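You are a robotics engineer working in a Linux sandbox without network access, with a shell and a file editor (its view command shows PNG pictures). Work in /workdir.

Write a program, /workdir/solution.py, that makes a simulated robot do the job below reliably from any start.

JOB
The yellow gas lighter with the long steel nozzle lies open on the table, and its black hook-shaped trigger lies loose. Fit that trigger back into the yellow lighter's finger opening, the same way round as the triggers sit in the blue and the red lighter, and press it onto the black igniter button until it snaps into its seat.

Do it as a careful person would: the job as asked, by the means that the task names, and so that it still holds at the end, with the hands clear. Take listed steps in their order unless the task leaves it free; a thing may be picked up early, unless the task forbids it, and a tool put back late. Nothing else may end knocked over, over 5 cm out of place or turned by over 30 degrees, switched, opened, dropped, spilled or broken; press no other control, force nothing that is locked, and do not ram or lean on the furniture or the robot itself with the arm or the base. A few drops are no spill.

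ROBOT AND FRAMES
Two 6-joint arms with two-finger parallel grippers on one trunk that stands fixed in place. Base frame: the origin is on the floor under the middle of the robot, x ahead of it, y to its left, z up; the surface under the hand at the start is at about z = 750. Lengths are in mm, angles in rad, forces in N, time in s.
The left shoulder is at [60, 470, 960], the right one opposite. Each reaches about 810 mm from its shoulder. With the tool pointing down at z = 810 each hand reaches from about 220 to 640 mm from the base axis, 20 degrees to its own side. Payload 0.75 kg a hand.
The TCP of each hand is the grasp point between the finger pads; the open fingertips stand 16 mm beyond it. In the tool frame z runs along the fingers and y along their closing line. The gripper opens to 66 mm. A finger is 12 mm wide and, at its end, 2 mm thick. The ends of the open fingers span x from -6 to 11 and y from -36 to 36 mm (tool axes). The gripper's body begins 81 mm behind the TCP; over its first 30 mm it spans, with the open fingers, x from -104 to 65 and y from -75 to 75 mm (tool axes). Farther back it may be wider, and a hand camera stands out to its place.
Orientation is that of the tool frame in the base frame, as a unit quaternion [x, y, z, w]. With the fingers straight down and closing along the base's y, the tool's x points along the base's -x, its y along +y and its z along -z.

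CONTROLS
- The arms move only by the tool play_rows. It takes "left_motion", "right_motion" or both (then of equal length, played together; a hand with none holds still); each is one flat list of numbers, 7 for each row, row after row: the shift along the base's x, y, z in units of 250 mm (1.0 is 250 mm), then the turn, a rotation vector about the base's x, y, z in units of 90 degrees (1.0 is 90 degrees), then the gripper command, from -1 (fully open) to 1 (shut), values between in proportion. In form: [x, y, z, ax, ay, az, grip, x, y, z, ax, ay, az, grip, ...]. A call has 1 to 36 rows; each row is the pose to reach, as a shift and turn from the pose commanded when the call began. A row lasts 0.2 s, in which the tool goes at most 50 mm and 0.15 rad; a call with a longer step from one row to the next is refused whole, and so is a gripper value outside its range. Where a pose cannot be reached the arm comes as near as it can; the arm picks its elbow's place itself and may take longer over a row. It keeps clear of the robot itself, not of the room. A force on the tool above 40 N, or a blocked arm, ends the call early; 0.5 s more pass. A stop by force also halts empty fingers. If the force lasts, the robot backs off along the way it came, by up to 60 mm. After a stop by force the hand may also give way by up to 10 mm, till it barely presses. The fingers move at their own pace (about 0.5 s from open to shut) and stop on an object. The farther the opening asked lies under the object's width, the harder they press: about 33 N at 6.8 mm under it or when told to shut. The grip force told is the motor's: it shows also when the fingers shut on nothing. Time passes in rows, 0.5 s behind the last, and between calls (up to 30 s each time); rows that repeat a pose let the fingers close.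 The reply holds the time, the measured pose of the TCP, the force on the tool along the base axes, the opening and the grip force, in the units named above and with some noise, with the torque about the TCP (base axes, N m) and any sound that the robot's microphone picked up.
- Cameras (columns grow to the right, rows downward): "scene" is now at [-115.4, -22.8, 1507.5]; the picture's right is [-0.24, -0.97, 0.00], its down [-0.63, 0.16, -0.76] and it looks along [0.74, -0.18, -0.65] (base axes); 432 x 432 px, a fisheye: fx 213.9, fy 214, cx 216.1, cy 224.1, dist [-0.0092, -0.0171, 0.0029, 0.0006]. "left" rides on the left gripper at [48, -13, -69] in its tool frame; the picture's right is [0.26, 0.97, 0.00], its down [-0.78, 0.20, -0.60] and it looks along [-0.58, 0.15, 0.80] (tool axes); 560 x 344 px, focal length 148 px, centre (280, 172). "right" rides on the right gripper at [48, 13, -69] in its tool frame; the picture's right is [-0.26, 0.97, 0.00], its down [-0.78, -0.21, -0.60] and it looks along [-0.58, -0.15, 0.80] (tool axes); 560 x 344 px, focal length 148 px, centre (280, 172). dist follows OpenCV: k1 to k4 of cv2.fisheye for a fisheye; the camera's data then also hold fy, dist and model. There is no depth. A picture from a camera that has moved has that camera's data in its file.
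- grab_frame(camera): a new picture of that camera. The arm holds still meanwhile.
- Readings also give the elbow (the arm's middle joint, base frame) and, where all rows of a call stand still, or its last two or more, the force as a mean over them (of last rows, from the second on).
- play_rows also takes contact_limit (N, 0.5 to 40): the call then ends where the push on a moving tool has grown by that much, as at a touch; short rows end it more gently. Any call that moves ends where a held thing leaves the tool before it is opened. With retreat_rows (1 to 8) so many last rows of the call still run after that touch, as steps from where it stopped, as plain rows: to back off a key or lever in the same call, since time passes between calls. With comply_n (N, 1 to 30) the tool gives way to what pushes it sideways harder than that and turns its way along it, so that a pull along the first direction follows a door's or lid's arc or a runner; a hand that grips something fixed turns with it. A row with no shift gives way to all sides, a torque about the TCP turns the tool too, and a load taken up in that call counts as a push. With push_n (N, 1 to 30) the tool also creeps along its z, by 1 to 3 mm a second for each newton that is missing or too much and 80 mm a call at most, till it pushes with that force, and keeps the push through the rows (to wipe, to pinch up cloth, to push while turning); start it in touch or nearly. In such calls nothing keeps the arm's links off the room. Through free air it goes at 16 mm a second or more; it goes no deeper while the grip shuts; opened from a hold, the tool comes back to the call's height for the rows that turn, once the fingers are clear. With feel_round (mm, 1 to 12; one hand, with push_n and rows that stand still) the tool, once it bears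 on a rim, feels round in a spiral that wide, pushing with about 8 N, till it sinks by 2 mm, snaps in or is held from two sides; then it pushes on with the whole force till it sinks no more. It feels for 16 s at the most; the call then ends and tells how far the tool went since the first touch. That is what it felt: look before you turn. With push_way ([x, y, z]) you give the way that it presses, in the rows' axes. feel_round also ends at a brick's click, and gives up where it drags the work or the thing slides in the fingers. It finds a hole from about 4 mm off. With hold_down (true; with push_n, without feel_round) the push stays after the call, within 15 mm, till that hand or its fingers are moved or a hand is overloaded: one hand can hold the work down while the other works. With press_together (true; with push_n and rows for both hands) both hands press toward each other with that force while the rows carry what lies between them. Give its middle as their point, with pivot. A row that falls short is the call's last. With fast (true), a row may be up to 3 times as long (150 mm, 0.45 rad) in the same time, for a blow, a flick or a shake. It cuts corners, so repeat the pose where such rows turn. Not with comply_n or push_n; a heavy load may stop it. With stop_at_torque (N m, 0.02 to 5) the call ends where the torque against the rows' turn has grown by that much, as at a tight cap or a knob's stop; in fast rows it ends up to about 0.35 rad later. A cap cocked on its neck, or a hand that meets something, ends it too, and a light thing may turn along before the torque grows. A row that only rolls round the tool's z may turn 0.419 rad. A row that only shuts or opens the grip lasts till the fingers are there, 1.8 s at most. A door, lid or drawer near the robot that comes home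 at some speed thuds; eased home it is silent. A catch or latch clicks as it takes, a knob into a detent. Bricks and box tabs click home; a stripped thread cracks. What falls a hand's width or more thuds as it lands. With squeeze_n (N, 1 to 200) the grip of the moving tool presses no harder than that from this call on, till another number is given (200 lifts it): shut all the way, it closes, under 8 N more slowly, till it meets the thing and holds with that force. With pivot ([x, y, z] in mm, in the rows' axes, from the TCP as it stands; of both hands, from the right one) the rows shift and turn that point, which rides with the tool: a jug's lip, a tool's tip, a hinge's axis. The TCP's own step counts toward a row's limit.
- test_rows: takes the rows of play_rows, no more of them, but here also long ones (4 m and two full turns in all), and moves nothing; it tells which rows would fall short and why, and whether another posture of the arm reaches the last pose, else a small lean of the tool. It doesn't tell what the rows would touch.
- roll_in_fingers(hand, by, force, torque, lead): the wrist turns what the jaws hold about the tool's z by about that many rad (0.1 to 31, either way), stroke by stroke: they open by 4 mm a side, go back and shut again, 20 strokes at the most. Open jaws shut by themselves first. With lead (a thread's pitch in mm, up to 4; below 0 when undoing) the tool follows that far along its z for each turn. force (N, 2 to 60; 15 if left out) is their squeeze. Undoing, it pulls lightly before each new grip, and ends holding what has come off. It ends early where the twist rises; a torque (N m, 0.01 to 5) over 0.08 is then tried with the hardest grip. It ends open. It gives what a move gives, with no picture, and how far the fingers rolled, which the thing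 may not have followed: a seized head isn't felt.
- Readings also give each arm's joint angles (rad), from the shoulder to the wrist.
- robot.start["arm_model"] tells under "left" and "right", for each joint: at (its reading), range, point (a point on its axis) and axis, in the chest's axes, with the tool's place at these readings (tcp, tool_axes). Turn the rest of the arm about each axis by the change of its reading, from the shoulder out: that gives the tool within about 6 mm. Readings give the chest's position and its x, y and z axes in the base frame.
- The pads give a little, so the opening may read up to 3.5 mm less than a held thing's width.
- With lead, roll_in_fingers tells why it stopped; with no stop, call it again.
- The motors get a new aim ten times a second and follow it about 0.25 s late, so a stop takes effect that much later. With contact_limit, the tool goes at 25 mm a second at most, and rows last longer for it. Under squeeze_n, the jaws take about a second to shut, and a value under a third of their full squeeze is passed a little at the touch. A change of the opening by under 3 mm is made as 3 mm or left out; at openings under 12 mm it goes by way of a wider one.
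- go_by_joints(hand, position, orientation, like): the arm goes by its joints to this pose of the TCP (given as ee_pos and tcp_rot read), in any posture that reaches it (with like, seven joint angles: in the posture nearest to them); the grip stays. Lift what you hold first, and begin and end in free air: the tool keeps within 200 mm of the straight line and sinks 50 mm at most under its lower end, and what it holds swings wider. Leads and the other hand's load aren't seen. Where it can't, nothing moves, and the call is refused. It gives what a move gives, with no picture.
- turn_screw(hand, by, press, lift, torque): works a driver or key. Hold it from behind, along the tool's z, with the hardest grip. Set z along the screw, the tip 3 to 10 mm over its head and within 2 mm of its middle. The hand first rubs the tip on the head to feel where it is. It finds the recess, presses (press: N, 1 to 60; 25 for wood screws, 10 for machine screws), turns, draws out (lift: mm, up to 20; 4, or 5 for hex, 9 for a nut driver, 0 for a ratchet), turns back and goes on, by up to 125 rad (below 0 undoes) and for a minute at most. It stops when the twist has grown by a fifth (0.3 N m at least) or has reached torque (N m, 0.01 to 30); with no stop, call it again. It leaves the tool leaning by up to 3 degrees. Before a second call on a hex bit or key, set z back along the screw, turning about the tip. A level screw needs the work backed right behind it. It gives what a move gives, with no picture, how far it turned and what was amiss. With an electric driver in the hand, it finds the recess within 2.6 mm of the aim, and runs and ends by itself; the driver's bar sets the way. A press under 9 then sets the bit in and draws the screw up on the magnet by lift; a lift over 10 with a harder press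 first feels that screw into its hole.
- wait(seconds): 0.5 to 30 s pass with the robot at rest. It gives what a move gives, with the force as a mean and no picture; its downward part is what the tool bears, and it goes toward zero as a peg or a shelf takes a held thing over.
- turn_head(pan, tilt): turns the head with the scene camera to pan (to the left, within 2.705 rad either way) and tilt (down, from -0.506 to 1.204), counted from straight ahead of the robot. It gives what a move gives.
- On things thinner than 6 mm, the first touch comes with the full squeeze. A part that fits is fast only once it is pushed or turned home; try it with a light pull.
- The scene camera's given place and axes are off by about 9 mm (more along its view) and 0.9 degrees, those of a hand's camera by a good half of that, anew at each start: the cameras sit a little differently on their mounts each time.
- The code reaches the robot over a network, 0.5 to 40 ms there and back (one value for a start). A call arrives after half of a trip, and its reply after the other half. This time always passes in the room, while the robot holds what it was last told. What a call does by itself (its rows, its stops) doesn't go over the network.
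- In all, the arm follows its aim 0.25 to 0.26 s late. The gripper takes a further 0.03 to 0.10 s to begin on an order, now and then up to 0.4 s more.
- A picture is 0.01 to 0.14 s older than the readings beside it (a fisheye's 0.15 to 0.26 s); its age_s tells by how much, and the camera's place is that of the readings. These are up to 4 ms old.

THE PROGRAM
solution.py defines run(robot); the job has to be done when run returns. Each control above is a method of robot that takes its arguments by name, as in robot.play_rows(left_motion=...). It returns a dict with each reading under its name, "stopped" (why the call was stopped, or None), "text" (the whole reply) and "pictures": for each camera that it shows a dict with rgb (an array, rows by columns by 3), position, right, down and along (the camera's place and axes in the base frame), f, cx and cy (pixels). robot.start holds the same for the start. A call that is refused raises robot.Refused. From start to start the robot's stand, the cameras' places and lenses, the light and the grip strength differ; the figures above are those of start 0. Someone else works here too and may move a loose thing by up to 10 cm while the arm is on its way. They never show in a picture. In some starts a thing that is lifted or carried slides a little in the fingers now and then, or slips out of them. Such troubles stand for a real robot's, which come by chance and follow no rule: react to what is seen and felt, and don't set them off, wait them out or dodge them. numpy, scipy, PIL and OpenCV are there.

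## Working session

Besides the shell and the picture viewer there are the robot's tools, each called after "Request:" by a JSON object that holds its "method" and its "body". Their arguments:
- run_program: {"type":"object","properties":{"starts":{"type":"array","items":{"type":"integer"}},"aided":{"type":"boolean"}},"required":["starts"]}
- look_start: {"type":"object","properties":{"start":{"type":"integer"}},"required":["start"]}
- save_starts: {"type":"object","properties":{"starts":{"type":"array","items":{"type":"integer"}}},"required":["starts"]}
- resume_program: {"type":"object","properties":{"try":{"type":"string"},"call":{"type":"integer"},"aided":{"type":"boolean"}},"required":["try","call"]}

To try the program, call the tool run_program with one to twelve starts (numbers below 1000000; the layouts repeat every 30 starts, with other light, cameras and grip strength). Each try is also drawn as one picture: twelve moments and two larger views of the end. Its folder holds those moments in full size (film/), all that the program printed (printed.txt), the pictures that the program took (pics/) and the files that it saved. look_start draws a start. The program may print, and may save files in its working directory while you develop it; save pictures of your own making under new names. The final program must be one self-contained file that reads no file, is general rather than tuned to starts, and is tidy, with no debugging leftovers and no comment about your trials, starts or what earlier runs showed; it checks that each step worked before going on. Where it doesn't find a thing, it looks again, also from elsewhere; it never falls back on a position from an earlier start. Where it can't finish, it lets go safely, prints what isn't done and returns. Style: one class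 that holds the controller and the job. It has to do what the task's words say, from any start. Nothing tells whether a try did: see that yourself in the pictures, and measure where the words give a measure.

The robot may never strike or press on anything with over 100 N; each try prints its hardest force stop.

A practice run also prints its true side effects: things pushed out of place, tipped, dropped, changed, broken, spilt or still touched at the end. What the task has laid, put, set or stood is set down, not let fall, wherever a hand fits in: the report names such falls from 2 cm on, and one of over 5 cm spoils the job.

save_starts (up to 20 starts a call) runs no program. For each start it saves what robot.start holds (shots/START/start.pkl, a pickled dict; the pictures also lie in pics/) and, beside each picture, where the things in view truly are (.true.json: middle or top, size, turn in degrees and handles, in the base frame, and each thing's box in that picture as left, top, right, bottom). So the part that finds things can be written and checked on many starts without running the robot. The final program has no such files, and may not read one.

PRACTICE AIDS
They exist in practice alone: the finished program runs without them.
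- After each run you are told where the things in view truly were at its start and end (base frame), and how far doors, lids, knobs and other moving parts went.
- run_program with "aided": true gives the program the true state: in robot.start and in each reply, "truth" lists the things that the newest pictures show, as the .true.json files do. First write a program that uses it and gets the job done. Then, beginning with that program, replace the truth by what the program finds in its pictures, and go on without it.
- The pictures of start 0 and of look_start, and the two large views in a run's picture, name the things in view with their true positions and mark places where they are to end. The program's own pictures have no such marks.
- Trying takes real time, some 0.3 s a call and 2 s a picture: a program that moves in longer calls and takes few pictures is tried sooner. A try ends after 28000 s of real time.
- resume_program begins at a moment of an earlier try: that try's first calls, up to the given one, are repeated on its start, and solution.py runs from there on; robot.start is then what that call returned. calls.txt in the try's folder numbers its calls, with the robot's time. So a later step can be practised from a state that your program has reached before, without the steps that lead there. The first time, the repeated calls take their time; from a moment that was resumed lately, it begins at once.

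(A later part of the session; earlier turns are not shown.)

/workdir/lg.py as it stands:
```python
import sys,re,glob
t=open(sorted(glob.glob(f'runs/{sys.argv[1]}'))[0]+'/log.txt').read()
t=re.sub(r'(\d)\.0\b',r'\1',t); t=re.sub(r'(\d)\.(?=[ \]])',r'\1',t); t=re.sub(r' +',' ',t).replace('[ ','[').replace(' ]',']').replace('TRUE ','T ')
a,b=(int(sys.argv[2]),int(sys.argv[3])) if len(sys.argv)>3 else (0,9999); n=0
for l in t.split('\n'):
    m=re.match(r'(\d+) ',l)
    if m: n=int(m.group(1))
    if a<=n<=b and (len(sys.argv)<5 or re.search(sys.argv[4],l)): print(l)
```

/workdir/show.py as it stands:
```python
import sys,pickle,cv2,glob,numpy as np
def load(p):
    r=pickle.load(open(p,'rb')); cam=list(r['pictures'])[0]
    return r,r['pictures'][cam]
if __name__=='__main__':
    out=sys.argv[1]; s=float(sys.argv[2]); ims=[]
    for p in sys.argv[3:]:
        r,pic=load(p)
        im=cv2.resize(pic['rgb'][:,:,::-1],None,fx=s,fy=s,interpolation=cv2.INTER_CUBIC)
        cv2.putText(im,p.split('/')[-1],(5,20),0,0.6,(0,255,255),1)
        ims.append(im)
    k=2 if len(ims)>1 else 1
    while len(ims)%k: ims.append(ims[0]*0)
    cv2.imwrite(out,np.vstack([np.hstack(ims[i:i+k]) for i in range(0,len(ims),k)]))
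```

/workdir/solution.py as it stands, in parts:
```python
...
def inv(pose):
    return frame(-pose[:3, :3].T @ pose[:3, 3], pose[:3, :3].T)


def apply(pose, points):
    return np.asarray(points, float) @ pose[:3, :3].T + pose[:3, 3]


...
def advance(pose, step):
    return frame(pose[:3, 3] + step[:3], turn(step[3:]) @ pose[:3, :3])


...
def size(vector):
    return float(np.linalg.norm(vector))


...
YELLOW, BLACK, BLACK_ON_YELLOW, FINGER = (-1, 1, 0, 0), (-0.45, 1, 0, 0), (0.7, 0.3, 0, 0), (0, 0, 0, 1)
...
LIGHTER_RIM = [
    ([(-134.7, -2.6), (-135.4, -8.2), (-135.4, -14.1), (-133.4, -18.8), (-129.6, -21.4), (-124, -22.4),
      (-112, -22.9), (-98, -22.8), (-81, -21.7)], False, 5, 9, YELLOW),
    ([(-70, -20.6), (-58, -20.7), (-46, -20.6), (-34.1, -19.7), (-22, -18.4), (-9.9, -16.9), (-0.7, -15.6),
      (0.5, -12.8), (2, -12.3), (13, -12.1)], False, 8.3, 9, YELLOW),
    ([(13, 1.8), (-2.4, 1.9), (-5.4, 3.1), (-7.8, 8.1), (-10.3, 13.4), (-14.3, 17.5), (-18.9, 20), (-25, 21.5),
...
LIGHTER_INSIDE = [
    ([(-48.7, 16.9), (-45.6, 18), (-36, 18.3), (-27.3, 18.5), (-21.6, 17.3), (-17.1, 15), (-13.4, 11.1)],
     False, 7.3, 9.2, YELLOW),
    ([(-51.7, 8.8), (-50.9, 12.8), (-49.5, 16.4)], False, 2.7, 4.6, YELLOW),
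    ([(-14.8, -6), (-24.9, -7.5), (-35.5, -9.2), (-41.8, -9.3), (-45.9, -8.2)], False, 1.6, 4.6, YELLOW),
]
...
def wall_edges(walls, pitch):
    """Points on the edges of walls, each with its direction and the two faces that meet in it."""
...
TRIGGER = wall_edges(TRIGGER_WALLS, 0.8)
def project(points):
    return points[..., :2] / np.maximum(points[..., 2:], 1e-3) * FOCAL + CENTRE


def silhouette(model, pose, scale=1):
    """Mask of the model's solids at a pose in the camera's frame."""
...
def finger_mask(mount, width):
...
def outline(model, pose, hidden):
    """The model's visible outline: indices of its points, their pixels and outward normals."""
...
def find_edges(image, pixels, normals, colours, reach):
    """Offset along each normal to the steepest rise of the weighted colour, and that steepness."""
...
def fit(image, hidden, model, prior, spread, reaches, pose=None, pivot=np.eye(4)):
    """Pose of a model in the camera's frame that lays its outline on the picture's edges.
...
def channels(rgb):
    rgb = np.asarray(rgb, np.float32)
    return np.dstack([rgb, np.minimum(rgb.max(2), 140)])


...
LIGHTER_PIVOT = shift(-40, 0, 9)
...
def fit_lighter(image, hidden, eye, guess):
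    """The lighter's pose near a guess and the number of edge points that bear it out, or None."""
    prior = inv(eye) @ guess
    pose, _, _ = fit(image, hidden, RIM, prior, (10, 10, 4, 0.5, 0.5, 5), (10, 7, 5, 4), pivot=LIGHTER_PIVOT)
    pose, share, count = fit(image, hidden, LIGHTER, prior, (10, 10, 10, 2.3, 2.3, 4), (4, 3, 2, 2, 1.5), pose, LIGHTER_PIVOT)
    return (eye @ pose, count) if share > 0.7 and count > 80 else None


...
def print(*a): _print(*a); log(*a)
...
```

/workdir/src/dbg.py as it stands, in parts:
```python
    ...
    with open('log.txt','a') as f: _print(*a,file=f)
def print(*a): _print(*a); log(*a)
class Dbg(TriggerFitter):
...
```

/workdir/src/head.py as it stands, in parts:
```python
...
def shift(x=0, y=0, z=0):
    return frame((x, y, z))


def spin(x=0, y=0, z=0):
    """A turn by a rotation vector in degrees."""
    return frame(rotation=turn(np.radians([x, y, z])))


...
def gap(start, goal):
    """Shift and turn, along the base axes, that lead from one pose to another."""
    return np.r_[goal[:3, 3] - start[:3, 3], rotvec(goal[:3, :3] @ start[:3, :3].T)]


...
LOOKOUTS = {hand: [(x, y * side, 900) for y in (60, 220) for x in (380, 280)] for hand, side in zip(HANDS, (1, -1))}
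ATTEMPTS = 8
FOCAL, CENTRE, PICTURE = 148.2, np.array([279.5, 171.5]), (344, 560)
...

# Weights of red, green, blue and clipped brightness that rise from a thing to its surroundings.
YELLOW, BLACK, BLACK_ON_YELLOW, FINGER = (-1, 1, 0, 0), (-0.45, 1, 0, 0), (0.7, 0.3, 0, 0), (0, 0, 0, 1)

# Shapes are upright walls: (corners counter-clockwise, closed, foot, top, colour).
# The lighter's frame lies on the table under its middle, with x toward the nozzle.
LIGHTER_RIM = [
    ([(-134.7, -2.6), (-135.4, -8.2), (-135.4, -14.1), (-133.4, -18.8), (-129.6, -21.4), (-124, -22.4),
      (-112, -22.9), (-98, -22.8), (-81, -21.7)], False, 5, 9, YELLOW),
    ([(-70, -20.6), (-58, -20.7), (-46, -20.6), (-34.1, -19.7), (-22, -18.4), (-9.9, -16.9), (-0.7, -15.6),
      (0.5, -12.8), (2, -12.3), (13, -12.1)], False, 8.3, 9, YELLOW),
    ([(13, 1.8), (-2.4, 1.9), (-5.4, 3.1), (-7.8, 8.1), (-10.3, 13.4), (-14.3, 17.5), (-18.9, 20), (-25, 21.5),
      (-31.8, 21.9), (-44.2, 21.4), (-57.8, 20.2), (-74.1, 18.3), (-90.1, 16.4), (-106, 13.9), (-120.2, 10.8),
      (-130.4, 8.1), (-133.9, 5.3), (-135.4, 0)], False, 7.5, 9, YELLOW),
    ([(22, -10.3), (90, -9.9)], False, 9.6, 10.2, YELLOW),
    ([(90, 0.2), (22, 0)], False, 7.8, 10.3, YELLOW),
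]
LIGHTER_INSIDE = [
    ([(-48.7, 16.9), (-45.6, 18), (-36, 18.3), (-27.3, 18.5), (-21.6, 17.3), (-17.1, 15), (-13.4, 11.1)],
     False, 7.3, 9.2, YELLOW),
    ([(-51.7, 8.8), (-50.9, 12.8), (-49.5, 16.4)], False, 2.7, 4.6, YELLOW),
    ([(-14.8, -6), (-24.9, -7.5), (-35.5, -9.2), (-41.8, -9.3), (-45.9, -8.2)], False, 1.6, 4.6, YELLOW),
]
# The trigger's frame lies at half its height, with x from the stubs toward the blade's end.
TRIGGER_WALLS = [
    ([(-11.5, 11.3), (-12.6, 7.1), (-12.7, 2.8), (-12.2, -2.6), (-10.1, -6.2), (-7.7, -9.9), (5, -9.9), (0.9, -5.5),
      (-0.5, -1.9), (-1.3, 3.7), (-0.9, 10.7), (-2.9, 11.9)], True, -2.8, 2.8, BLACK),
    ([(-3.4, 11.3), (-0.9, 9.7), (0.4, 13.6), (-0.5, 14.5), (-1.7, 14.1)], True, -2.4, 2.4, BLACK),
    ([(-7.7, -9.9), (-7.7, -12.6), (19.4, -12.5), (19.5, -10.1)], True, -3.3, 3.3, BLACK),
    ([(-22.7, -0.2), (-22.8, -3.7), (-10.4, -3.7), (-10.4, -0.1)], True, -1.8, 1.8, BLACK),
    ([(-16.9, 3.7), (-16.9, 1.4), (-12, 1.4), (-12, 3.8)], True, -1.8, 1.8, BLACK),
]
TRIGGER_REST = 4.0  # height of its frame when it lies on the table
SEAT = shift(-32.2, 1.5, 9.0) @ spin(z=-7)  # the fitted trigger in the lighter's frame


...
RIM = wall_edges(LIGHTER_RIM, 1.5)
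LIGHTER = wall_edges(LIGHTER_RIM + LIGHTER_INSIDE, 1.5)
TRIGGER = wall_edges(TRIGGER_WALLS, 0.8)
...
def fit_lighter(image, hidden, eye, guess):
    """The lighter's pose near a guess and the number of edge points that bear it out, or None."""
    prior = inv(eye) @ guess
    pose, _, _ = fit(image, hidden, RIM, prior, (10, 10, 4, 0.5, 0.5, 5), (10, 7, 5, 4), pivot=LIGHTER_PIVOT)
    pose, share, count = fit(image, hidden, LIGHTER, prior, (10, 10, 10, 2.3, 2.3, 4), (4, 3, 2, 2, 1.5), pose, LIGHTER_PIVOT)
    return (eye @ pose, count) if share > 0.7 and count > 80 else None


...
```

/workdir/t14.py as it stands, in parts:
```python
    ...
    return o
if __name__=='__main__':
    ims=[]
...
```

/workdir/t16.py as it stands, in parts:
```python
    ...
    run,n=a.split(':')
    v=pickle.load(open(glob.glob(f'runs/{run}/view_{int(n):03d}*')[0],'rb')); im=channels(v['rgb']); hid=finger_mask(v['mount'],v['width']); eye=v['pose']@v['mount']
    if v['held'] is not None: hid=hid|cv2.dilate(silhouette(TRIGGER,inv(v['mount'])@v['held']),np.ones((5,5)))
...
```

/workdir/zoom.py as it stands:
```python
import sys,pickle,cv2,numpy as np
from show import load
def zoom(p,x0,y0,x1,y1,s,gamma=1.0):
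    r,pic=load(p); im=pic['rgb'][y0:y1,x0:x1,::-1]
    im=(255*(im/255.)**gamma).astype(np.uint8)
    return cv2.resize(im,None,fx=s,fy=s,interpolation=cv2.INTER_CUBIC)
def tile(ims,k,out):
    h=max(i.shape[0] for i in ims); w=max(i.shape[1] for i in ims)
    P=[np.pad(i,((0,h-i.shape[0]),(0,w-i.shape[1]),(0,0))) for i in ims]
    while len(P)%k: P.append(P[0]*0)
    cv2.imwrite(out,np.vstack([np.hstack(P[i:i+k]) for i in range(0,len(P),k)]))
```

```bash
cd /workdir; python3 lg.py 046_start7 19 100 | sed 's/lighter \[[^]]*\]//;s/trigger \[[^]]*\]//' | cut -c1-170
```

```text
19 v6  moved 10 hand [-3.5 7.6 66.1 0.2 0.3 0.4] T rel [54 -92 -3] yaw 11 tilt 0 [750, 758] L [381, 55] 0
21 v7  moved 1.4 hand [-1.6 -1.4 37.2 -0.4 -0.5 0.2] T rel [54 -92 -3] yaw 11 tilt 0 [750, 758] L [381, 55] 0
23 v8  moved 0.8 hand [-0.2 0.6 19.7 -3.5 0.3 2.7] T rel [54 -92 -3] yaw 11 tilt 0 [750, 758] L [381, 55] 0
25 v9  moved 1.1 hand [-1.9 -1.1 7.1 -1.3 -0.1 -0.3] T rel [54 -92 -3] yaw 11 tilt 0 [750, 758] L [381, 55] 0
25 land [-1.6 -1.4 -0.1] [-1.3 -0.4 -0.2]
26 touch 1 [1.2 0.7 -8.3] [427 -32.2 752.1] F [9.2 6.7 10.6]
27 v10  moved 1.2 hand [-1.3 -1.3 -0.5 0.3 -2.9 -0.7] T rel [54 -92 -3] yaw 11 tilt 0 [750, 758] L [381, 55] 0
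27 stretch 0.989
28 v11  moved 0.9 hand [-0.9 -0.8 -1.1 0.4 -2.9 -0.7] T rel [54 -92 -3] yaw 11 tilt 0 [750, 758] L [381, 55] 0
30 v12  moved 0.6 hand [1.9 0.1 0.9 1.4 -3 -0.8] T rel [54 -92 -3] yaw 11 tilt 0 [750, 758] L [381, 55] 0
32 v13  moved 0.1 hand [-0.1 -0.3 0 1.2 -2.3 -0.2] T rel [54 -92 -3] yaw 11 tilt 0 [750, 758] L [381, 55] 0
32 land [2 0.6 0.8] [-0 -0.3 -0] [1.6 -2 -0.3]
34 v14 held [0.2 -0.7 0.1 0.9 -2 -0.7] w 11.9 seat [93.8 -78.6 -4.5 2.2 -0.9 18.9]
35 creep [0 0 12] got [0.8 0 11.8]
37 v15 held [0.1 -0.8 0.2 1 -1.8 -0.4] w 11.9 seat [93.2 -78.2 23.6 1.2 0.4 19.2]
KEPT insert after call 37
39 v16 held [0.1 -0.6 0.1 1.3 -1.1 0.3] w 11.9 seat [1.7 -1.3 25.4 -2.2 0.2 -0.8]
39 v16  moved 1.2 T rel [-30 -2 28] yaw -8 tilt 3 [780, 790] L [381, 55] 0
41 v17 held [0.1 -0.6 0.1 1.2 -0.5 0.7] w 11.9 seat [-0.9 -0.6 21.5 -3.6 -0.5 0.1]
41 v17  moved 0.9 T rel [-33 0 25] yaw -7 tilt 3 [777, 787] L [381, 55] 0
43 v18 held [0.1 1.2 0.3 0.6 -0.2 -0.3] w 11.2 seat [-0.1 -2.1 8.6 -1.4 -0 1.3]
43 v18  moved 0.5 T rel [-34 -2 12] yaw -7 tilt 2 [765, 774] L [381, 55] 0
45 v19 held [0.1 1.2 0.3 0.1 0.4 -0.1] w 11.2 seat [0.7 -0.3 10.3 -1.3 -0.2 -0.3]
45 v19  moved 0.9 T rel [-34 0 15] yaw -9 tilt 2 [767, 776] L [381, 55] 0
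47 v20 held [0.1 1.2 0.3 0.3 0.7 0.1] w 11.2 seat [0.2 -1.1 7.9 0.9 -1 -0.3]
47 v20  moved 2.1 T rel [-33 -1 12] yaw -8 tilt 2 [764, 773] L [381, 55] 0
49 v21 held [0.1 1.1 0.4 -0.2 0.9 0.3] w 11.2 seat [1.2 0.4 9.5 1.9 -1.6 -0.3]
49 v21  moved 1.9 T rel [-34 0 15] yaw -8 tilt 3 [767, 777] L [381, 55] 0
51 v22 held [-0 1.2 0.4 -0.4 1.2 0.4] w 11.2 seat [-0.4 0.5 10.4 1.6 -1.9 -0.2]
51 v22  moved 0.7 T rel [-34 1 14] yaw -8 tilt 2 [766, 776] L [381, 55] 0
51 land [-0.5 -2.2 -1] [-0.2 -0.5 1.8] [1.6 -0.7 -1.8] [0.1 -0.2 1.9] [0.4 0.8 1.2] [0.9 -0.6 -0.2]
52 creep [-0 -0 -4.7] got [-0.7 -0.5 -4.5]
KEPT release after call 52
52 release at [-0.4 0.3 5.4 1.9 -1.7 -0.1]
54 creep [0 0 14] got [1.8 1 12.7]
55 v23 released T rel [-34 1 4] yaw -7 tilt 13 [751, 771] L [381, 55] 0
55 choose left side 1 lean 0 [0]
62 v24  moved 8.5 T rel [-34 1 4] yaw -7 tilt 13 [751, 771] L [381, 55] 0
KEPT press after call 62
63 v25  moved 0.1 T rel [-34 1 4] yaw -7 tilt 13 [751, 771] L [381, 55] 0
63 v25 seat [-2.8 -1.5 2.1 1.2 9 1.9]
66 v26  moved 0.8 T rel [-34 1 4] yaw -7 tilt 13 [751, 771] L [381, 55] 0
68 v27  moved 0.6 T rel [-34 1 4] yaw -7 tilt 13 [751, 771] L [381, 55] 0
70 v28  moved 0.3 T rel [-34 1 4] yaw -7 tilt 13 [751, 771] L [381, 55] 0
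72 v29  moved 0.1 T rel [-34 1 4] yaw -7 tilt 13 [751, 771] L [381, 55] 0
72 land [1.5 0.6 0.7] [0.1 -0.3 0.8] [0.4 0.4 -0.3]
73 creep [-0.1 -0.2 -5.9] got [-0.2 -0.1 -4.4]
74 bear 4 at [0.1 -0.5 2.3] F [8 -11.5 10.2]
75 bear 4 at [-0 -0.4 2.3] F [6.5 -8.8 10.8]
76 bear 4 at [-0 -0.3 2.3] F [6 -8.4 12.5]
77 bear 4 at [0 -0.3 2.3] F [10.3 -14 15.1]
78 bear 4 at [0 -0.3 2.3] F [8.1 -11.6 17]
79 bear 4 at [0 -0.2 2.2] F [9.7 -15.3 19.3]
80 bear 4 at [0 -0.3 2.1] F [11.6 -16.9 24]
81 bear 4 at [0.1 -0.3 2.1] F [11.9 -18.8 25.2]
82 bear 4 at [-0 -0.2 2.1] F [5.4 -7.6 26.4]
83 bear 4 at [-0 -0.2 2.1] F [9.6 -15.6 30.1]
 call 84 HEARD None STOPPED stopped in row 3 (left hand): the force on the tool passed its limit at 40 N (the readings are from after the stop); the commanded pose is now
Setback: the left arm was stopped in row 3 (left hand): the force on the tool passed its limit at 40 N (the readings are from after the stop); the commanded pose is now t
85 creep [0 0 14] got [-0.2 0.5 13.2]
Setback: the trigger didn't snap in
KEPT withdraw after call 87
91 v30 found yellow  T rel [-34 1 4] yaw -7 tilt 13 [751, 771] L [378, 56] 0
91 choose left side 1 lean 0 [0]
94 v31  moved 0.5 T rel [-34 1 4] yaw -7 tilt 13 [751, 771] L [378, 56] 0
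KEPT press after call 94
95 v32  moved 0 T rel [-34 1 4] yaw -7 tilt 13 [751, 771] L [378, 56] 0
95 v32 seat [-2.4 -1.5 2.3 -0.8 4.5 0.7]
98 v33  moved 1.1 T rel [-34 1 4] yaw -7 tilt 13 [751, 771] L [378, 56] 0
100 v34  moved 0.2 T rel [-34 1 4] yaw -7 tilt 13 [751, 771] L [378, 56] 0
```

```bash
cd /workdir; for s in 2 3 9; do echo == $s; python3 lg.py 046_start$s 0 100 'creep|land|touch|stretch|release|bear' | cut -c1-150; done
```

```text
== 2
20 land [0.4 -0.1 1.7] [0.7 0.4 -0.1]
21 touch 1 [0.4 0.3 -10.9] [428.2 23.8 750.6] F [9.2 -10.3 11.1]
22 stretch 1.006
31 land [-1.3 0.5 -2] [-1 -0.9 0.2] [0.1 0.7 -2.1] [-0.9 0.7 -1.3] [-0.2 0.2 0.3]
34 creep [0 0 12] got [0.6 -1 13.2]
42 land [-0 -0.1 0.5] [0.3 0.3 -0.1]
43 creep [-0 -0 -4] got [0.1 -0.4 -3.2]
KEPT release after call 43
43 release at [0.1 -0.5 6.4 4.3 -0.2 -0.1]
45 creep [0 0 14] got [2.4 1.7 12.7]
46 v20 released T rel [-30 2 3] yaw -3 tilt 13 [750, 769] L [381, 105] 0
59 land [0.8 -0.1 1.1] [-0.4 0.9 0]
60 creep [-0.2 -0.2 -6] got [-1.1 -1.2 -6.2]
61 bear 4 at [0 -1.1 0.3] F [5.6 -8.9 5.5]
62 bear 4 at [-0 -1 0.2] F [9.3 -12.4 7.3]
63 bear 4 at [-0.3 -0.9 0.2] F [2 -1.4 9.5]
64 bear 4 at [-0.2 -0.9 -0.1] F [9.5 -11.6 14.7]
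65 bear 4 at [-0.3 -0.8 -0.2] F [5 -6.4 15.4]
66 bear 4 at [-0.5 -0.6 -0] F [2.9 -5 24.4]
67 bear -24 at [-2 0.6 0.2] F [-5.5 7.2 1.4]
68 creep [0 0 14] got [2.3 -1.4 15.8]
== 3
21 land [0.7 -0.2 3.1] [2 -0.4 3.1] [-0.8 -1 0.1]
23 touch 2 [-0.3 1.6 -14.3] [429.4 -24.9 749] F [6.5 -6.3 12.5]
24 stretch 1.031
31 land [-2.2 1.8 -1.2] [0.6 -1.2 1.6] [-0.6 0.5 -0.8] [-2.4 -1.9 0.7]
34 creep [0 0 12] got [-0.3 0 10]
44 land [0.9 0.6 1.3] [-0.2 -0.1 0.7] [1.3 0.7 -0.2]
45 creep [-0 -0 -4.2] got [-1 -0.4 -4]
KEPT release after call 45
45 release at [-1.1 -0.7 5.5 1.5 -1.1 -0.2]
47 creep [0 0 14] got [0.7 1 12.2]
48 v20 released T rel [-31 2 3] yaw -9 tilt 13 [750, 769] L [381, 55] 0
63 land [1.3 0.4 0.4] [1 -0.5 1.5] [-0.5 -0 0.2]
64 creep [-0 0.2 -6.5] got [-0.1 0.3 -7.3]
65 bear 4 at [0.8 -0.3 -0.3] F [6.6 -9 3.6]
66 bear 4 at [0.8 -0.2 -0.3] F [3.2 -3.6 5.8]
67 bear 4 at [0.7 -0.2 -0.5] F [4.8 -9 9.4]
68 bear 4 at [0.7 0 -0.5] F [6.4 -9.3 11.2]
69 bear 4 at [0.5 0.3 -0.7] F [1.7 -1.4 12.2]
70 bear 4 at [0.4 0.4 -0.8] F [10.3 -15.2 16.4]
71 bear 4 at [0.3 0.7 -0.8] F [1.2 -3.3 16.5]
72 bear 4 at [-0.4 1 -1.1] F [9.1 -14.7 20.7]
73 bear -32 at [-0.8 1.9 0.1] F [-8.2 13.8 0.5]
74 creep [0 0 14] got [2.5 -3.2 17.1]
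== 9
18 land [1 1.9 1.4] [-1 -0.3 0.3]
20 touch 2 [1 -1.2 -12.5] [426.3 -76 752.1] F [3.8 2.9 16.1]
21 stretch 1.036
28 land [-0.4 -1.6 -1.4] [1.2 0.5 1.3] [-0 -0.1 -0.3] [2 -2.2 -0.2]
31 creep [0 0 12] got [0.8 0.1 12.8]
39 land [0.4 0.5 -1.2] [0.3 0.6 0.4]
40 creep [-0 -0 -2.3] got [0 0 -0.4]
KEPT release after call 40
40 release at [0.4 0.6 7.2 -3.1 0.9 0.4]
42 creep [0 0 14] got [0.7 2.3 17.9]
43 v18 released T rel [-31 2 3] yaw -8 tilt 13 [750, 769] L [381, 5] 0
60 land [-0.4 -1.2 2] [0.1 0.6 -1.9] [0.9 0.2 -0.1]
61 creep [0.1 -0.1 -3.3] got [-0.5 1.1 -4.3]
62 bear 4 at [-0.7 1.8 -0.3] F [7.6 -13.2 3.2]
63 bear 4 at [-0.8 2 -0.4] F [11.8 -17.9 5.5]
64 bear 4 at [-0.9 2 -0.4] F [10.9 -18 7.6]
65 bear 4 at [-0.9 2 -0.4] F [1.8 -4.4 8.1]
66 bear 4 at [-1 2.1 -0.5] F [1.9 -3.6 10.3]
67 bear 4 at [-1.2 2.4 -0.4] F [-2.4 4.5 11.7]
68 bear 4 at [-1.2 2.5 -0.5] F [11.3 -17 15.9]
69 bear 4 at [-1.4 2.5 -0.6] F [10.3 -15.7 18.6]
70 bear 4 at [-1.5 2.6 -0.6] F [4.2 -5.7 19.6]
71 bear 4 at [-1.6 2.7 -0.8] F [8 -11.3 21.4]
72 bear 4 at [-2.2 3.8 -2] F [-2.6 3.3 22.7]
73 bear -44 at [0.2 1.8 2.1] F [-8.2 11.8 2.6]
74 creep [0 0 14] got [1.1 -2.2 15.8]
```

```bash
cd /workdir; cat > t18.py <<'E'
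import pickle,glob,sys,cv2,numpy as np
from solution import *
from zoom import tile
def load(a):
    run,n=a.split(':')
    v=pickle.load(open(glob.glob(f'runs/{run}/view_{int(n):03d}*')[0],'rb')); im=channels(v['rgb']); hid=finger_mask(v['mount'],v['width']); eye=v['pose']@v['mount']
    if v['held'] is not None: hid=hid|cv2.dilate(silhouette(TRIGGER,inv(v['mount'])@v['held']),np.ones((5,5)))
    return v,im,hid,eye
if __name__=='__main__':
  ims=[]; z=float(sys.argv[1]); s=10; x0,x1,y0,y1=-95,-20,-26,24
  for a in sys.argv[2:]:
    v,im,hid,eye=load(a); L=fit_lighter(im,hid,eye,v['lighter'])[0]; P=inv(eye)@L
    x,y=np.meshgrid(np.arange(x0,x1,1/s),np.arange(y1,y0,-1/s)); px=project(apply(P,np.dstack([x,y,x*0+z]))).astype(np.float32)
    o=cv2.remap((255*(im[...,2::-1]/255)**.7).astype(np.uint8),px[...,0],px[...,1],cv2.INTER_CUBIC)
    for gx in range(-90,-20,10):
        for gy in range(-20,24,10): cv2.drawMarker(o,((gx-x0)*s,(y1-gy)*s),(255,0,0),cv2.MARKER_CROSS,9,1)
        cv2.putText(o,str(gx),((gx-x0)*s-15,495),0,.5,(255,0,0),1)
    cv2.putText(o,a+' eye %s'%inv(P)[:3,3].round(),(5,18),0,.6,(0,0,255),2); ims.append(o)
  tile(ims,2,'v/a.png')
E
rm -f v/a.png; python3 t18.py 12 046_start7:5 046_start7:21 044_start4:15 044_start5:25
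```

```text
Traceback (most recent call last):
  File "/workdir/t18.py", line 12, in <module>
    v,im,hid,eye=load(a); L=fit_lighter(im,hid,eye,v['lighter'])[0]; P=inv(eye)@L
                            ~~~~~~~~~~~~~~~~~~~~~~~~~~~~~~~~~~~~^^^
TypeError: 'NoneType' object is not subscriptable
```

View /workdir/v/a.png

```text
The path /workdir/v/a.png does not exist. Please provide a valid path.
```

```bash
cd /workdir; sed -i 's/L=fit_lighter(im,hid,eye,v\[.lighter.\])\[0\]/L=best([fit_lighter(im,hid,eye,v["lighter"])]); L=find_lighter(im,hid,eye) if L is None else L/' t18.py; rm -f v/a.png; python3 t18.py 12 046_start7:16 046_start7:21 044_start4:15 044_start5:25
```

```text
(no output)
```

View /workdir/v/a.png

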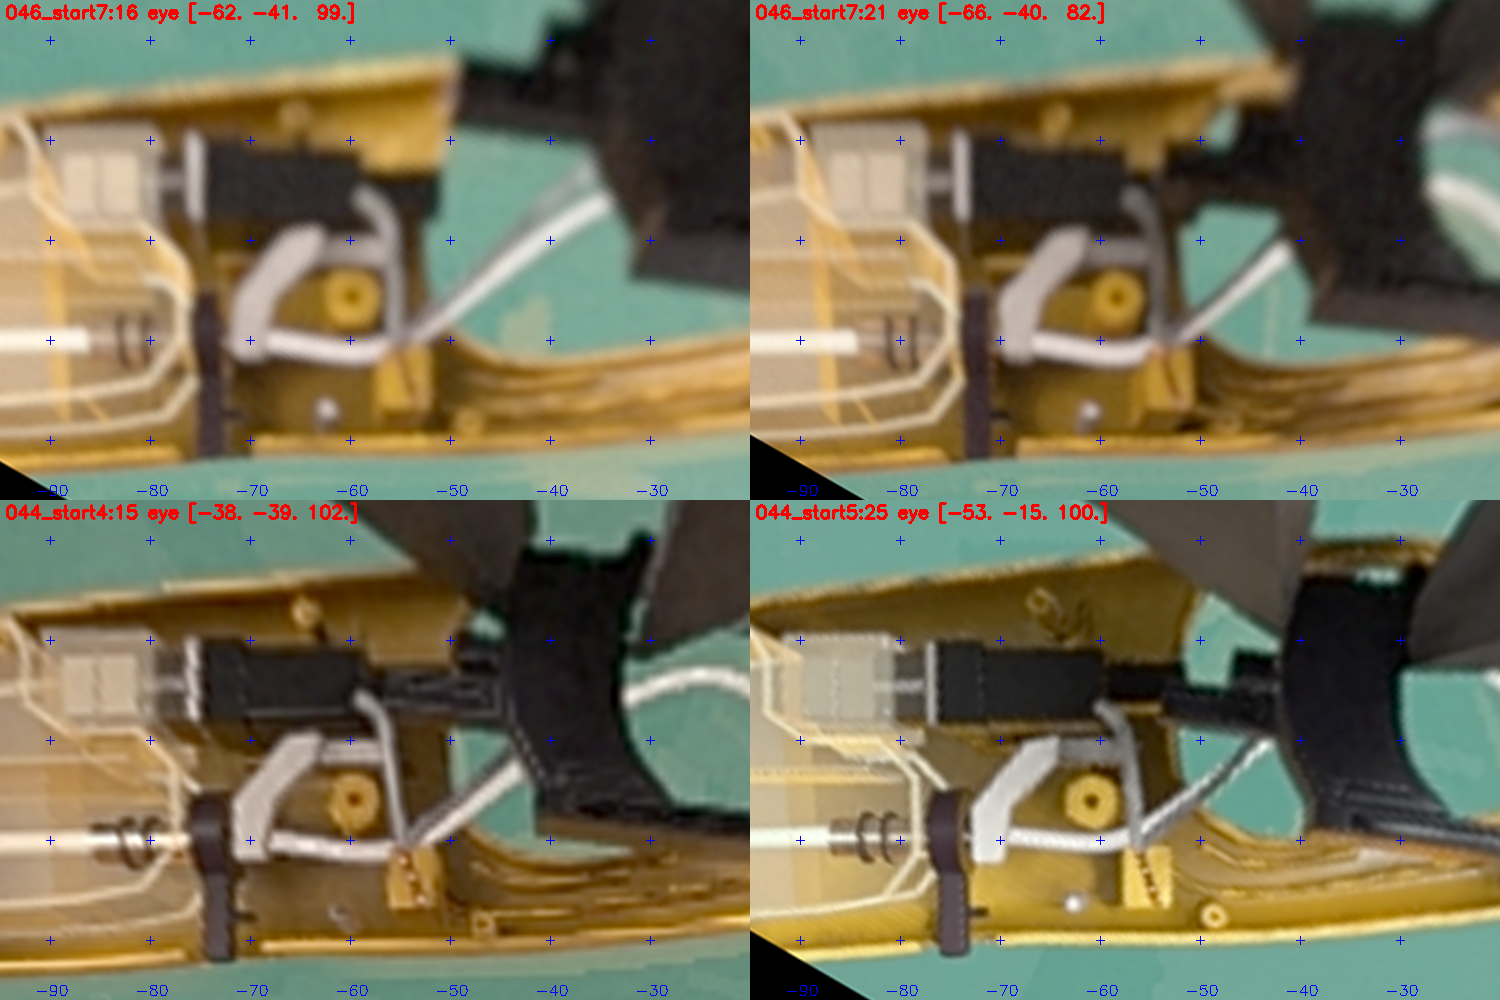

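```bash
cd /workdir; cat > t19.py <<'E'
import pickle,glob,sys,cv2,numpy as np
from solution import *
from t18 import load
from multiprocessing import Pool
def one(p):
    a=p.split('/')[1]+':'+p.split('_')[-2]
    v,im,hid,eye=load(a)
    if v['lighter'] is None: return
    d=(inv(v['lighter'])@eye)[:3,3]
    if d[2]>175 or size(d[:2]-(-40,0))>85: return
    f=fit_lighter(im,hid,eye,v['lighter'])
    if f: return dict(a=a,rgb=v['rgb'],hid=hid,P=inv(eye)@f[0],hand=v['hand'],held=v['held'],mount=v['mount'],truth=v['truth'])
if __name__=='__main__':
    ps=sorted(glob.glob('runs/044*/view*')+glob.glob('runs/046*/view*'))
    with Pool() as pool: V=[v for v in pool.map(one,ps) if v]
    keep=[]
    for v in V:
        e=inv(v['P'])[:3,3]
        if all(k['a'].split(':')[0]!=v['a'].split(':')[0] or size(inv(k['P'])[:3,3]-e)>9 for k in keep): keep.append(v)
    print(len(V),len(keep)); pickle.dump(keep,open('lviews.pkl','wb'))
    print(*[inv(k['P'])[:3,3].round().astype(int) for k in keep[::3]])
E
nproc; time python3 t19.py
```

```text
2
217 79
[-28 -24 145] [-30 -13 107] [-36 -28 147] [-24  -2 122] [-58 -37 160] [-26  10 121] [-22  -9 139] [-38 -40 104] [-47  38 112] [-55 -28 146] [-55 -24  95] [-25  26 102] [-33 -22  96] [-45  27  95] [-58 -43  90] [-45  29 158] [-36 -30 166] [-31 -25 107] [-50  26 115] [-24   2 137] [-46  24 153] [-47  31 105] [-68 -39  90] [-50  31 123] [-61 -37 112] [-50  35 136] [-47  28 141]
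real	0m10.836s
user	0m16.917s
sys	0m1.500s
```

```bash
cd /workdir; cat > lb.py <<'E'
import pickle,sys,cv2,numpy as np
from solution import *
WHITE=(0,0,-1,0); BRIGHT=(-0.7,-0.3,0,0)
V=pickle.load(open('lviews.pkl','rb'))
for v in V: v['im']=channels(v['rgb'])
ring=[(-60+2.6*np.cos(a),-5.7+2.6*np.sin(a)) for a in np.radians(np.arange(0,361,45))]
PARTS=[([(-72.3,-19.5),(-72.3,-12)],False,9,12,BLACK_ON_YELLOW),([(-75.7,-6),(-75.7,-19.5)],False,9,12,BLACK_ON_YELLOW),
 ([(-60,8.8),(-74,8.8)],False,8,12.5,BLACK_ON_YELLOW),([(-74.6,8.5),(-74.6,2.5)],False,11,12.5,BLACK_ON_YELLOW),
 ([(-65,0.6),(-71.5,-6.5),(-71.7,-11.5)],False,11,13,WHITE),([(-68.3,-7.8),(-64,-3)],False,11,13,WHITE),
 (ring,False,10,12,BRIGHT)]
W0=LIGHTER_RIM+LIGHTER_INSIDE+PARTS
def pack(W): return np.concatenate([np.r_[np.ravel(w[0]),w[2],w[3]] for w in W]).astype(float)
def unpack(x):
    o=[];k=0
    for w in W0:
        n=2*len(w[0]); o.append((x[k:k+n].reshape(-1,2),w[1],x[k+n],x[k+n+1],w[4])); k+=n+2
    return o
x0=pack(W0); x=x0.copy()
sig=np.concatenate([np.r_[np.full(2*len(w[0]),.25 if i<8 else 1.),1.,1. if i<8 else 2.] for i,w in enumerate(W0)])
for it,reach in enumerate((4,3,3,2,2,2,1.5,1.5)):
    W=unpack(x); M=wall_edges(W,1.5); wid=np.concatenate([np.full(len(wall_edges([w],1.5)['point']),i) for i,w in enumerate(W)])
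    D=np.stack([(wall_edges(unpack(x+1e-6*e),1.5)['point']-M['point'])/1e-6 for e in np.eye(len(x))],-1)
    H=np.diag(1/sig**2)*8; g=-H@(x-x0); R=[];S=[];I=[]
    for v in V:
        v['P']=P=fit(v['im'],v['hid'],M,v['P'],(10,10,10,5,5,5),(max(reach,3),reach,reach),pivot=LIGHTER_PIVOT)[0]
        i,px,n=outline(M,P,v['hid']); off,sl=find_edges(v['im'],px,n,M['colour'][i],reach); pts=M['point'][i]
        Jp=np.array([((project(apply(P@advance(np.eye(4),s),pts))-px)*n).sum(1) for s in 1e-5*np.eye(6)]).T/1e-5
        Jx=np.einsum('nk,nkp->np',Jp[:,:3],D[i]); w=(sl>4)/(1+(4*off/reach)**2)/.25/4
        A=Jp.T@(Jp*w[:,None]); B=Jp.T@(Jx*w[:,None]); K=np.linalg.solve(A,B)
        H+=Jx.T@(Jx*w[:,None])-B.T@K; g+=Jx.T@(w*off)-K.T@(Jp.T@(w*off)); R+=list(off);S+=list(sl);I+=list(wid[i])
    x=x+np.linalg.solve(H,g); R,S,I=map(np.array,(R,S,I)); print(it,'good %.3f'%((S>4)&(abs(R)<.5)).mean())
for k,w in enumerate(unpack(x)):
    m=I==k; print(k,'n%d good %.2f slope %.0f'%(m.sum(),((S[m]>4)&(abs(R[m])<.7)).mean(),np.median(S[m])),[tuple(map(float,c)) for c in w[0].round(1)],round(w[2],1),round(w[3],1))
pickle.dump(unpack(x),open('lwalls.pkl','wb'))
E
time python3 lb.py
```

```text
0 good 0.801
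1 good 0.879
2 good 0.888
3 good 0.891
4 good 0.890
5 good 0.891
6 good 0.892
7 good 0.888
0 n3128 good 0.94 slope 24 [(-134.6, -2.6), (-135.4, -8.2), (-135.4, -14.1), (-133.4, -18.8), (-129.6, -21.4), (-124.0, -22.4), (-112.0, -22.9), (-98.0, -22.7), (-81.0, -21.7)] 5.6 8.7
1 n3853 good 0.94 slope 24 [(-70.0, -20.7), (-58.0, -20.8), (-46.0, -20.7), (-34.1, -19.8), (-22.0, -18.5), (-9.9, -16.8), (-0.7, -15.5), (0.6, -12.8), (2.0, -12.3), (13.0, -12.0)] 7.1 8.4
2 n7595 good 0.99 slope 26 [(13.0, 1.9), (-2.4, 2.0), (-5.4, 3.1), (-7.8, 8.1), (-10.3, 13.4), (-14.3, 17.5), (-18.9, 20.0), (-25.0, 21.5), (-31.8, 21.8), (-44.2, 21.3), (-57.8, 20.2), (-74.1, 18.3), (-90.1, 16.5), (-106.0, 13.9), (-120.2, 10.9), (-130.4, 8.2), (-133.9, 5.3), (-135.3, -0.0)] 7.5 8.9
3 n3542 good 0.95 slope 17 [(22.0, -10.2), (90.0, -9.8)] 8.9 9.6
4 n3375 good 0.95 slope 17 [(90.0, 0.2), (22.0, -0.0)] 7.6 10.7
5 n1276 good 0.96 slope 27 [(-48.7, 16.8), (-45.6, 17.9), (-36.0, 18.3), (-27.3, 18.4), (-21.6, 17.3), (-17.1, 15.0), (-13.4, 11.1)] 6.9 9.3
6 n326 good 0.85 slope 26 [(-51.6, 8.8), (-50.7, 12.7), (-49.4, 16.4)] 2.6 4.7
7 n1281 good 0.79 slope 20 [(-14.8, -6.0), (-24.9, -7.5), (-35.5, -9.2), (-41.8, -9.3), (-45.9, -8.2)] 1.3 4.7
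8 n389 good 0.76 slope 24 [(-73.2, -19.5), (-73.3, -12.0)] 9.2 12.0
9 n705 good 0.72 slope 49 [(-77.0, -6.2), (-75.4, -19.5)] 9.0 12.5
10 n689 good 0.79 slope 28 [(-60.0, 8.6), (-74.0, 9.0)] 8.8 13.3
11 n316 good 0.97 slope 60 [(-75.2, 8.5), (-75.1, 2.5)] 11.0 13.9
12 n868 good 0.92 slope 57 [(-65.4, 1.0), (-72.1, -6.2), (-72.2, -11.5)] 11.0 13.3
13 n313 good 0.94 slope 58 [(-69.0, -7.1), (-64.4, -2.6)] 11.7 13.0
14 n778 good 0.77 slope 38 [(-57.8, -5.9), (-58.7, -4.2), (-60.1, -3.5), (-62.1, -3.9), (-63.1, -5.6), (-62.3, -7.9), (-60.0, -8.6), (-58.5, -7.5), (-57.8, -5.6)] 10.7 12.5
real	0m37.353s
user	0m48.482s
sys	0m0.460s
```

```bash
cd /workdir; python3 - <<'E'
s=open('lb.py').read()
a=s.index('PARTS=['); b=s.index('W0=')
s=s[:a]+'''ring=[(-60.4+2.6*np.cos(a),-5.8+2.6*np.sin(a)) for a in np.radians(np.arange(0,361,60))]
PARTS=[([(-73.2,-19.5),(-73.2,-13.5)],False,9,12,BLACK_ON_YELLOW),([(-75.7,-14),(-75.7,-20)],False,9,12,BLACK_ON_YELLOW),([(-76.9,-6),(-76.9,-12)],False,9,12.5,BLACK_ON_YELLOW),
 ([(-75.2,8.5),(-75.2,2.5)],False,11,13.9,BLACK_ON_YELLOW),
 ([(-65.4,1),(-72.1,-6.2),(-72.2,-11.5)],False,11,13.3,WHITE),([(-69,-7.1),(-64.4,-2.6)],False,11.7,13,WHITE),
 (ring,False,10.7,12.5,BRIGHT)]
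'''+s[b:]
open('lb.py','w').write(s)
E
python3 lb.py | tail -16 | cut -c1-330
```

```text
7 good 0.909
0 n3132 good 0.94 slope 24 [(-134.6, -2.6), (-135.4, -8.2), (-135.4, -14.1), (-133.4, -18.8), (-129.6, -21.4), (-124.0, -22.4), (-112.0, -22.9), (-98.0, -22.7), (-81.0, -21.7)] 5.7 9.0
1 n3852 good 0.94 slope 24 [(-70.0, -20.7), (-58.0, -20.8), (-46.0, -20.7), (-34.1, -19.8), (-22.0, -18.5), (-9.9, -16.9), (-0.7, -15.5), (0.6, -12.8), (2.0, -12.3), (13.0, -12.1)] 7.1 8.6
2 n7595 good 0.99 slope 26 [(13.0, 1.9), (-2.4, 2.0), (-5.4, 3.1), (-7.8, 8.1), (-10.3, 13.4), (-14.3, 17.5), (-18.9, 20.0), (-25.0, 21.5), (-31.8, 21.8), (-44.2, 21.4), (-57.8, 20.2), (-74.1, 18.3), (-90.1, 16.5), (-106.0, 13.9), (-120.2, 10.9), (-130.4, 8.2), (-133.9, 5.3), (-135.4, -0.0)] 7.7 9.2
3 n3542 good 0.96 slope 17 [(22.0, -10.3), (90.0, -9.8)] 8.9 9.9
4 n3375 good 0.95 slope 17 [(90.0, 0.2), (22.0, -0.0)] 7.8 10.8
5 n1278 good 0.96 slope 26 [(-48.7, 16.9), (-45.6, 18.0), (-36.0, 18.3), (-27.3, 18.4), (-21.6, 17.3), (-17.1, 15.0), (-13.4, 11.1)] 7.1 9.3
6 n327 good 0.91 slope 26 [(-51.6, 8.8), (-50.8, 12.8), (-49.4, 16.4)] 2.7 4.7
7 n1280 good 0.78 slope 20 [(-14.8, -6.0), (-24.9, -7.5), (-35.5, -9.2), (-41.8, -9.3), (-45.9, -8.2)] 1.4 4.8
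8 n311 good 0.77 slope 21 [(-73.6, -19.5), (-73.7, -13.5)] 9.0 12.0
9 n309 good 0.94 slope 30 [(-76.2, -14.0), (-76.3, -20.0)] 9.0 11.3
10 n316 good 0.93 slope 62 [(-76.9, -6.0), (-76.7, -12.0)] 9.0 13.6
11 n316 good 0.99 slope 60 [(-75.5, 8.5), (-75.4, 2.5)] 11.0 14.0
12 n868 good 0.90 slope 57 [(-65.6, 1.1), (-72.4, -6.2), (-72.5, -11.5)] 11.0 13.4
13 n313 good 0.97 slope 59 [(-69.1, -6.9), (-64.5, -2.5)] 12.1 13.2
14 n931 good 0.81 slope 37 [(-58.1, -6.0), (-59.3, -3.8), (-62.0, -3.6), (-63.5, -5.6), (-62.1, -8.4), (-59.1, -8.2), (-58.2, -5.7)] 11.2 12.5
```

```bash
cd /workdir; python3 - <<'E'
h=open('src/head.py').read()
a=h.index('# Weights of red'); b=h.index("# The trigger's frame lies")
h=h[:a]+'''# Weights of red, green, blue and clipped brightness that rise from a thing to its surroundings.
YELLOW, BLACK, FINGER = (-1, 1, 0, 0), (-0.45, 1, 0, 0), (0, 0, 0, 1)
DARK_PART, LIGHT_PART, WHITE_PART = (0.7, 0.3, 0, 0), (-0.7, -0.3, 0, 0), (0, 0, -1, 0)

# Shapes are upright walls: (corners counter-clockwise, closed, foot, top, colour).
# The lighter's frame lies on the table under its middle, with x toward the nozzle.
LIGHTER_RIM = [
    ([(-134.6, -2.6), (-135.4, -8.2), (-135.4, -14.1), (-133.4, -18.8), (-129.6, -21.4), (-124, -22.4),
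      (-112, -22.9), (-98, -22.7), (-81, -21.7)], False, 5.7, 9, YELLOW),
    ([(-70, -20.7), (-58, -20.8), (-46, -20.7), (-34.1, -19.8), (-22, -18.5), (-9.9, -16.9), (-0.7, -15.5),
      (0.6, -12.8), (2, -12.3), (13, -12.1)], False, 7.1, 8.6, YELLOW),
    ([(13, 1.9), (-2.4, 2), (-5.4, 3.1), (-7.8, 8.1), (-10.3, 13.4), (-14.3, 17.5), (-18.9, 20), (-25, 21.5),
      (-31.8, 21.8), (-44.2, 21.4), (-57.8, 20.2), (-74.1, 18.3), (-90.1, 16.5), (-106, 13.9), (-120.2, 10.9),
      (-130.4, 8.2), (-133.9, 5.3), (-135.4, 0)], False, 7.7, 9.2, YELLOW),
    ([(22, -10.3), (90, -9.8)], False, 8.9, 9.9, YELLOW),
    ([(90, 0.2), (22, 0)], False, 7.8, 10.8, YELLOW),
]
FINGER_OPENING = [
    ([(-48.7, 16.9), (-45.6, 18), (-36, 18.3), (-27.3, 18.4), (-21.6, 17.3), (-17.1, 15), (-13.4, 11.1)],
     False, 7.1, 9.3, YELLOW),
    ([(-51.6, 8.8), (-50.8, 12.8), (-49.4, 16.4)], False, 2.7, 4.7, YELLOW),
    ([(-14.8, -6), (-24.9, -7.5), (-35.5, -9.2), (-41.8, -9.3), (-45.9, -8.2)], False, 1.4, 4.8, YELLOW),
]
LIGHTER_PARTS = [
    ([(-73.6, -19.5), (-73.7, -13.5)], False, 9, 12, DARK_PART),
    ([(-76.2, -14), (-76.3, -20)], False, 9, 11.3, DARK_PART),
    ([(-76.9, -6), (-76.7, -12)], False, 9, 13.6, DARK_PART),
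    ([(-75.5, 8.5), (-75.4, 2.5)], False, 11, 14, DARK_PART),
    ([(-65.6, 1.1), (-72.4, -6.2), (-72.5, -11.5)], False, 11, 13.4, WHITE_PART),
    ([(-69.1, -6.9), (-64.5, -2.5)], False, 12.1, 13.2, WHITE_PART),
    ([(-58.1, -6), (-59.3, -3.8), (-62, -3.6), (-63.5, -5.6), (-62.1, -8.4), (-59.1, -8.2), (-58.1, -6)],
     False, 11.2, 12.5, LIGHT_PART),
]
'''+h[b:]
h=h.replace('LIGHTER = wall_edges(LIGHTER_RIM + LIGHTER_INSIDE, 1.5)','LIGHTER = wall_edges(LIGHTER_RIM + FINGER_OPENING + LIGHTER_PARTS, 1.5)').replace('LIGHTER_INSIDE','FINGER_OPENING')
h=h.replace('(10, 10, 10, 2.3, 2.3, 4), (4, 3, 2, 2, 1.5), pose','(10, 10, 10, 2.3, 2.3, 4), (6, 5, 4, 3, 2, 2, 1.5), pose')
open('src/head.py','w').write(h)
E
cp solution.py old_sol.py; ./mk.sh head.py arm.py job.py dbg.py r1.py; cat > t20.py <<'E'
import pickle,sys,numpy as np
import solution as N, old_sol as O
from solution import *
V=pickle.load(open('lviews.pkl','rb')); rng=np.random.default_rng(0); E=[]; SH=[]
for v in V:
    im=channels(v['rgb']); eye=inv(v['P']); ref=N.fit_lighter(im,v['hid'],eye,np.eye(4))
    if ref is None: print(v['a'],'none'); continue
    ref=ref[0]; row=[]
    for k in range(3):
        g=ref@LIGHTER_PIVOT@shift(*rng.normal(0,(3,3,1.5)))@spin(*rng.normal(0,1.5,3))@inv(LIGHTER_PIVOT); f=N.fit_lighter(im,v['hid'],eye,g)
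        row.append(np.full(3,99.) if f is None else gap(ref@SEAT,f[0]@SEAT)[:3])
    E+=row; SH.append(fit(im,v['hid'],LIGHTER,inv(eye)@ref,(1,)*6,())[1])
    if v['held'] is not None and v['truth']:
        t=[t for t in v['truth'] if t['name']=='lighter trigger' and t['centre'][0]<530]; l=[t for t in v['truth'] if t['name']=='gas lighter' and t['centre'][0]<530]
        if t and l:
            T=eye@inv(v['mount'])@v['held']; d=np.array(t[0]['centre'])-l[0]['centre']+(0,0,7)
            print(v['a'],v['hand'][0],'old',T[:3,3]-d,'new',(inv(ref)@T)[:3,3]-d)
E=np.abs(np.array(E)); print('conv',np.percentile(E,[50,90,97,100],axis=0).round(2).tolist(),'share',np.percentile(SH,[0,10,50]).round(2).tolist())
E
python3 t20.py
```

```text
044_start2:012 l old [-0.6  0.9 -0.5] new [-0.8  0.4  0.1]
044_start2:013 l old [-1.1  0.3  0.8] new [-0.6 -0.   0.6]
044_start2:014 l old [-1.3  0.4  1.1] new [-1.1  0.2  1.1]
044_start3:011 l old [-1.8 -0.5 -1.8] new [-1.6 -0.6 -2.1]
044_start3:012 l old [-0.9  1.4 -0.1] new [-0.8  1.5 -0.2]
044_start3:026 r old [ 1.   3.1 -1.6] new [-0.9  2.5 -0.7]
044_start3:028 r old [ 2.   1.2 -1.7] new [-1.2 -0.  -0. ]
044_start3:065 l old [-1.1  0.1  0.5] new [-0.9  0.1  0.2]
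044_start3:067 l old [-0.2  4.1 -0.3] new [-0.2  4.2 -0.2]
044_start3:091 l old [-0.9  0.7  1.1] new [-0.5  0.6  0.6]
044_start4:012 l old [-0.   0.7 -2. ] new [-0.9 -0.1 -0.9]
044_start4:013 l old [-0.2 -0.  -1.3] new [-1.2 -0.7 -0. ]
044_start4:014 l old [ 0.1  0.1 -2.2] new [-0.7 -0.5 -0.9]
044_start5:022 r old [-1.  -1.   0.6] new [-1.  -1.   1.3]
044_start5:024 r old [-1.6 -0.8  1.2] new [-1.2 -0.8  1.5]
044_start5:026 r old [-1.1 -1.5  0.3] new [-1.  -1.6  0.9]
044_start6:012 l old [-0.9 -0.1 -0.5] new [-1.4 -0.6  0.2]
044_start6:013 l old [-1.2  0.5 -0.4] new [-1.1  0.3 -0.2]
044_start6:015 l old [-1.  -0.8  0.9] new [-0.5 -1.   2.5]
044_start7:013 r old [-0.9  0.9 -1.5] new [-1.4 -0.  -0.9]
044_start7:014 r old [ 2.1  1.5 -2.5] new [-1.   0.3 -0.6]
044_start7:029 r old [ 0.5  3.2 -1.7] new [-1.3  2.4 -0.4]
044_start7:030 r old [ 0.2  0.8 -3.6] new [-0.3  0.6 -2.8]
046_start2:017 l old [-1.3 -0.1 -1.4] new [-1.6 -0.6 -1. ]
046_start2:018 l old [-1.2 -0.2 -0.2] new [-1.3 -0.5  0.4]
046_start3:016 l old [-1.9 -0.3 -0.6] new [-1.5 -0.4 -0.9]
046_start3:017 l old [-1.  -0.5  0.9] new [-0.9 -0.5  1. ]
046_start3:018 l old [-1.5  0.1  0.5] new [-1.3  0.1  0.4]
046_start7:016 r old [ 0.2  1.5 -1.2] new [-0.9  0.5 -0.4]
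046_start7:018 r old [ 2.1  3.3 -1.8] new [-1.   2.2 -0. ]
046_start9:015 r old [ 0.5  2.5 -1. ] new [-0.4  2.  -0.2]
046_start9:017 r old [ 0.3  0.  -0.4] new [-0.9 -0.4  0.7]
conv [[0.0, 0.0, 0.01], [0.01, 0.01, 0.05], [0.03, 0.03, 0.1], [99.0, 99.0, 99.0]] share [0.82, 0.93, 0.96]
```

```bash
cd /workdir; sed -i 's/^def print(\*a): _print(\*a); log(\*a)/def print(*a):\n    t=" ".join(map(str,a)); _print(t[:70] if t.startswith(("Setb","The")) else t); log(t)/' src/dbg.py; sed -i 's/^ATTEMPTS = 8/ATTEMPTS = 4/' src/head.py; ./mk.sh head.py arm.py job.py dbg.py r1.py
```

```text
(no output)
```

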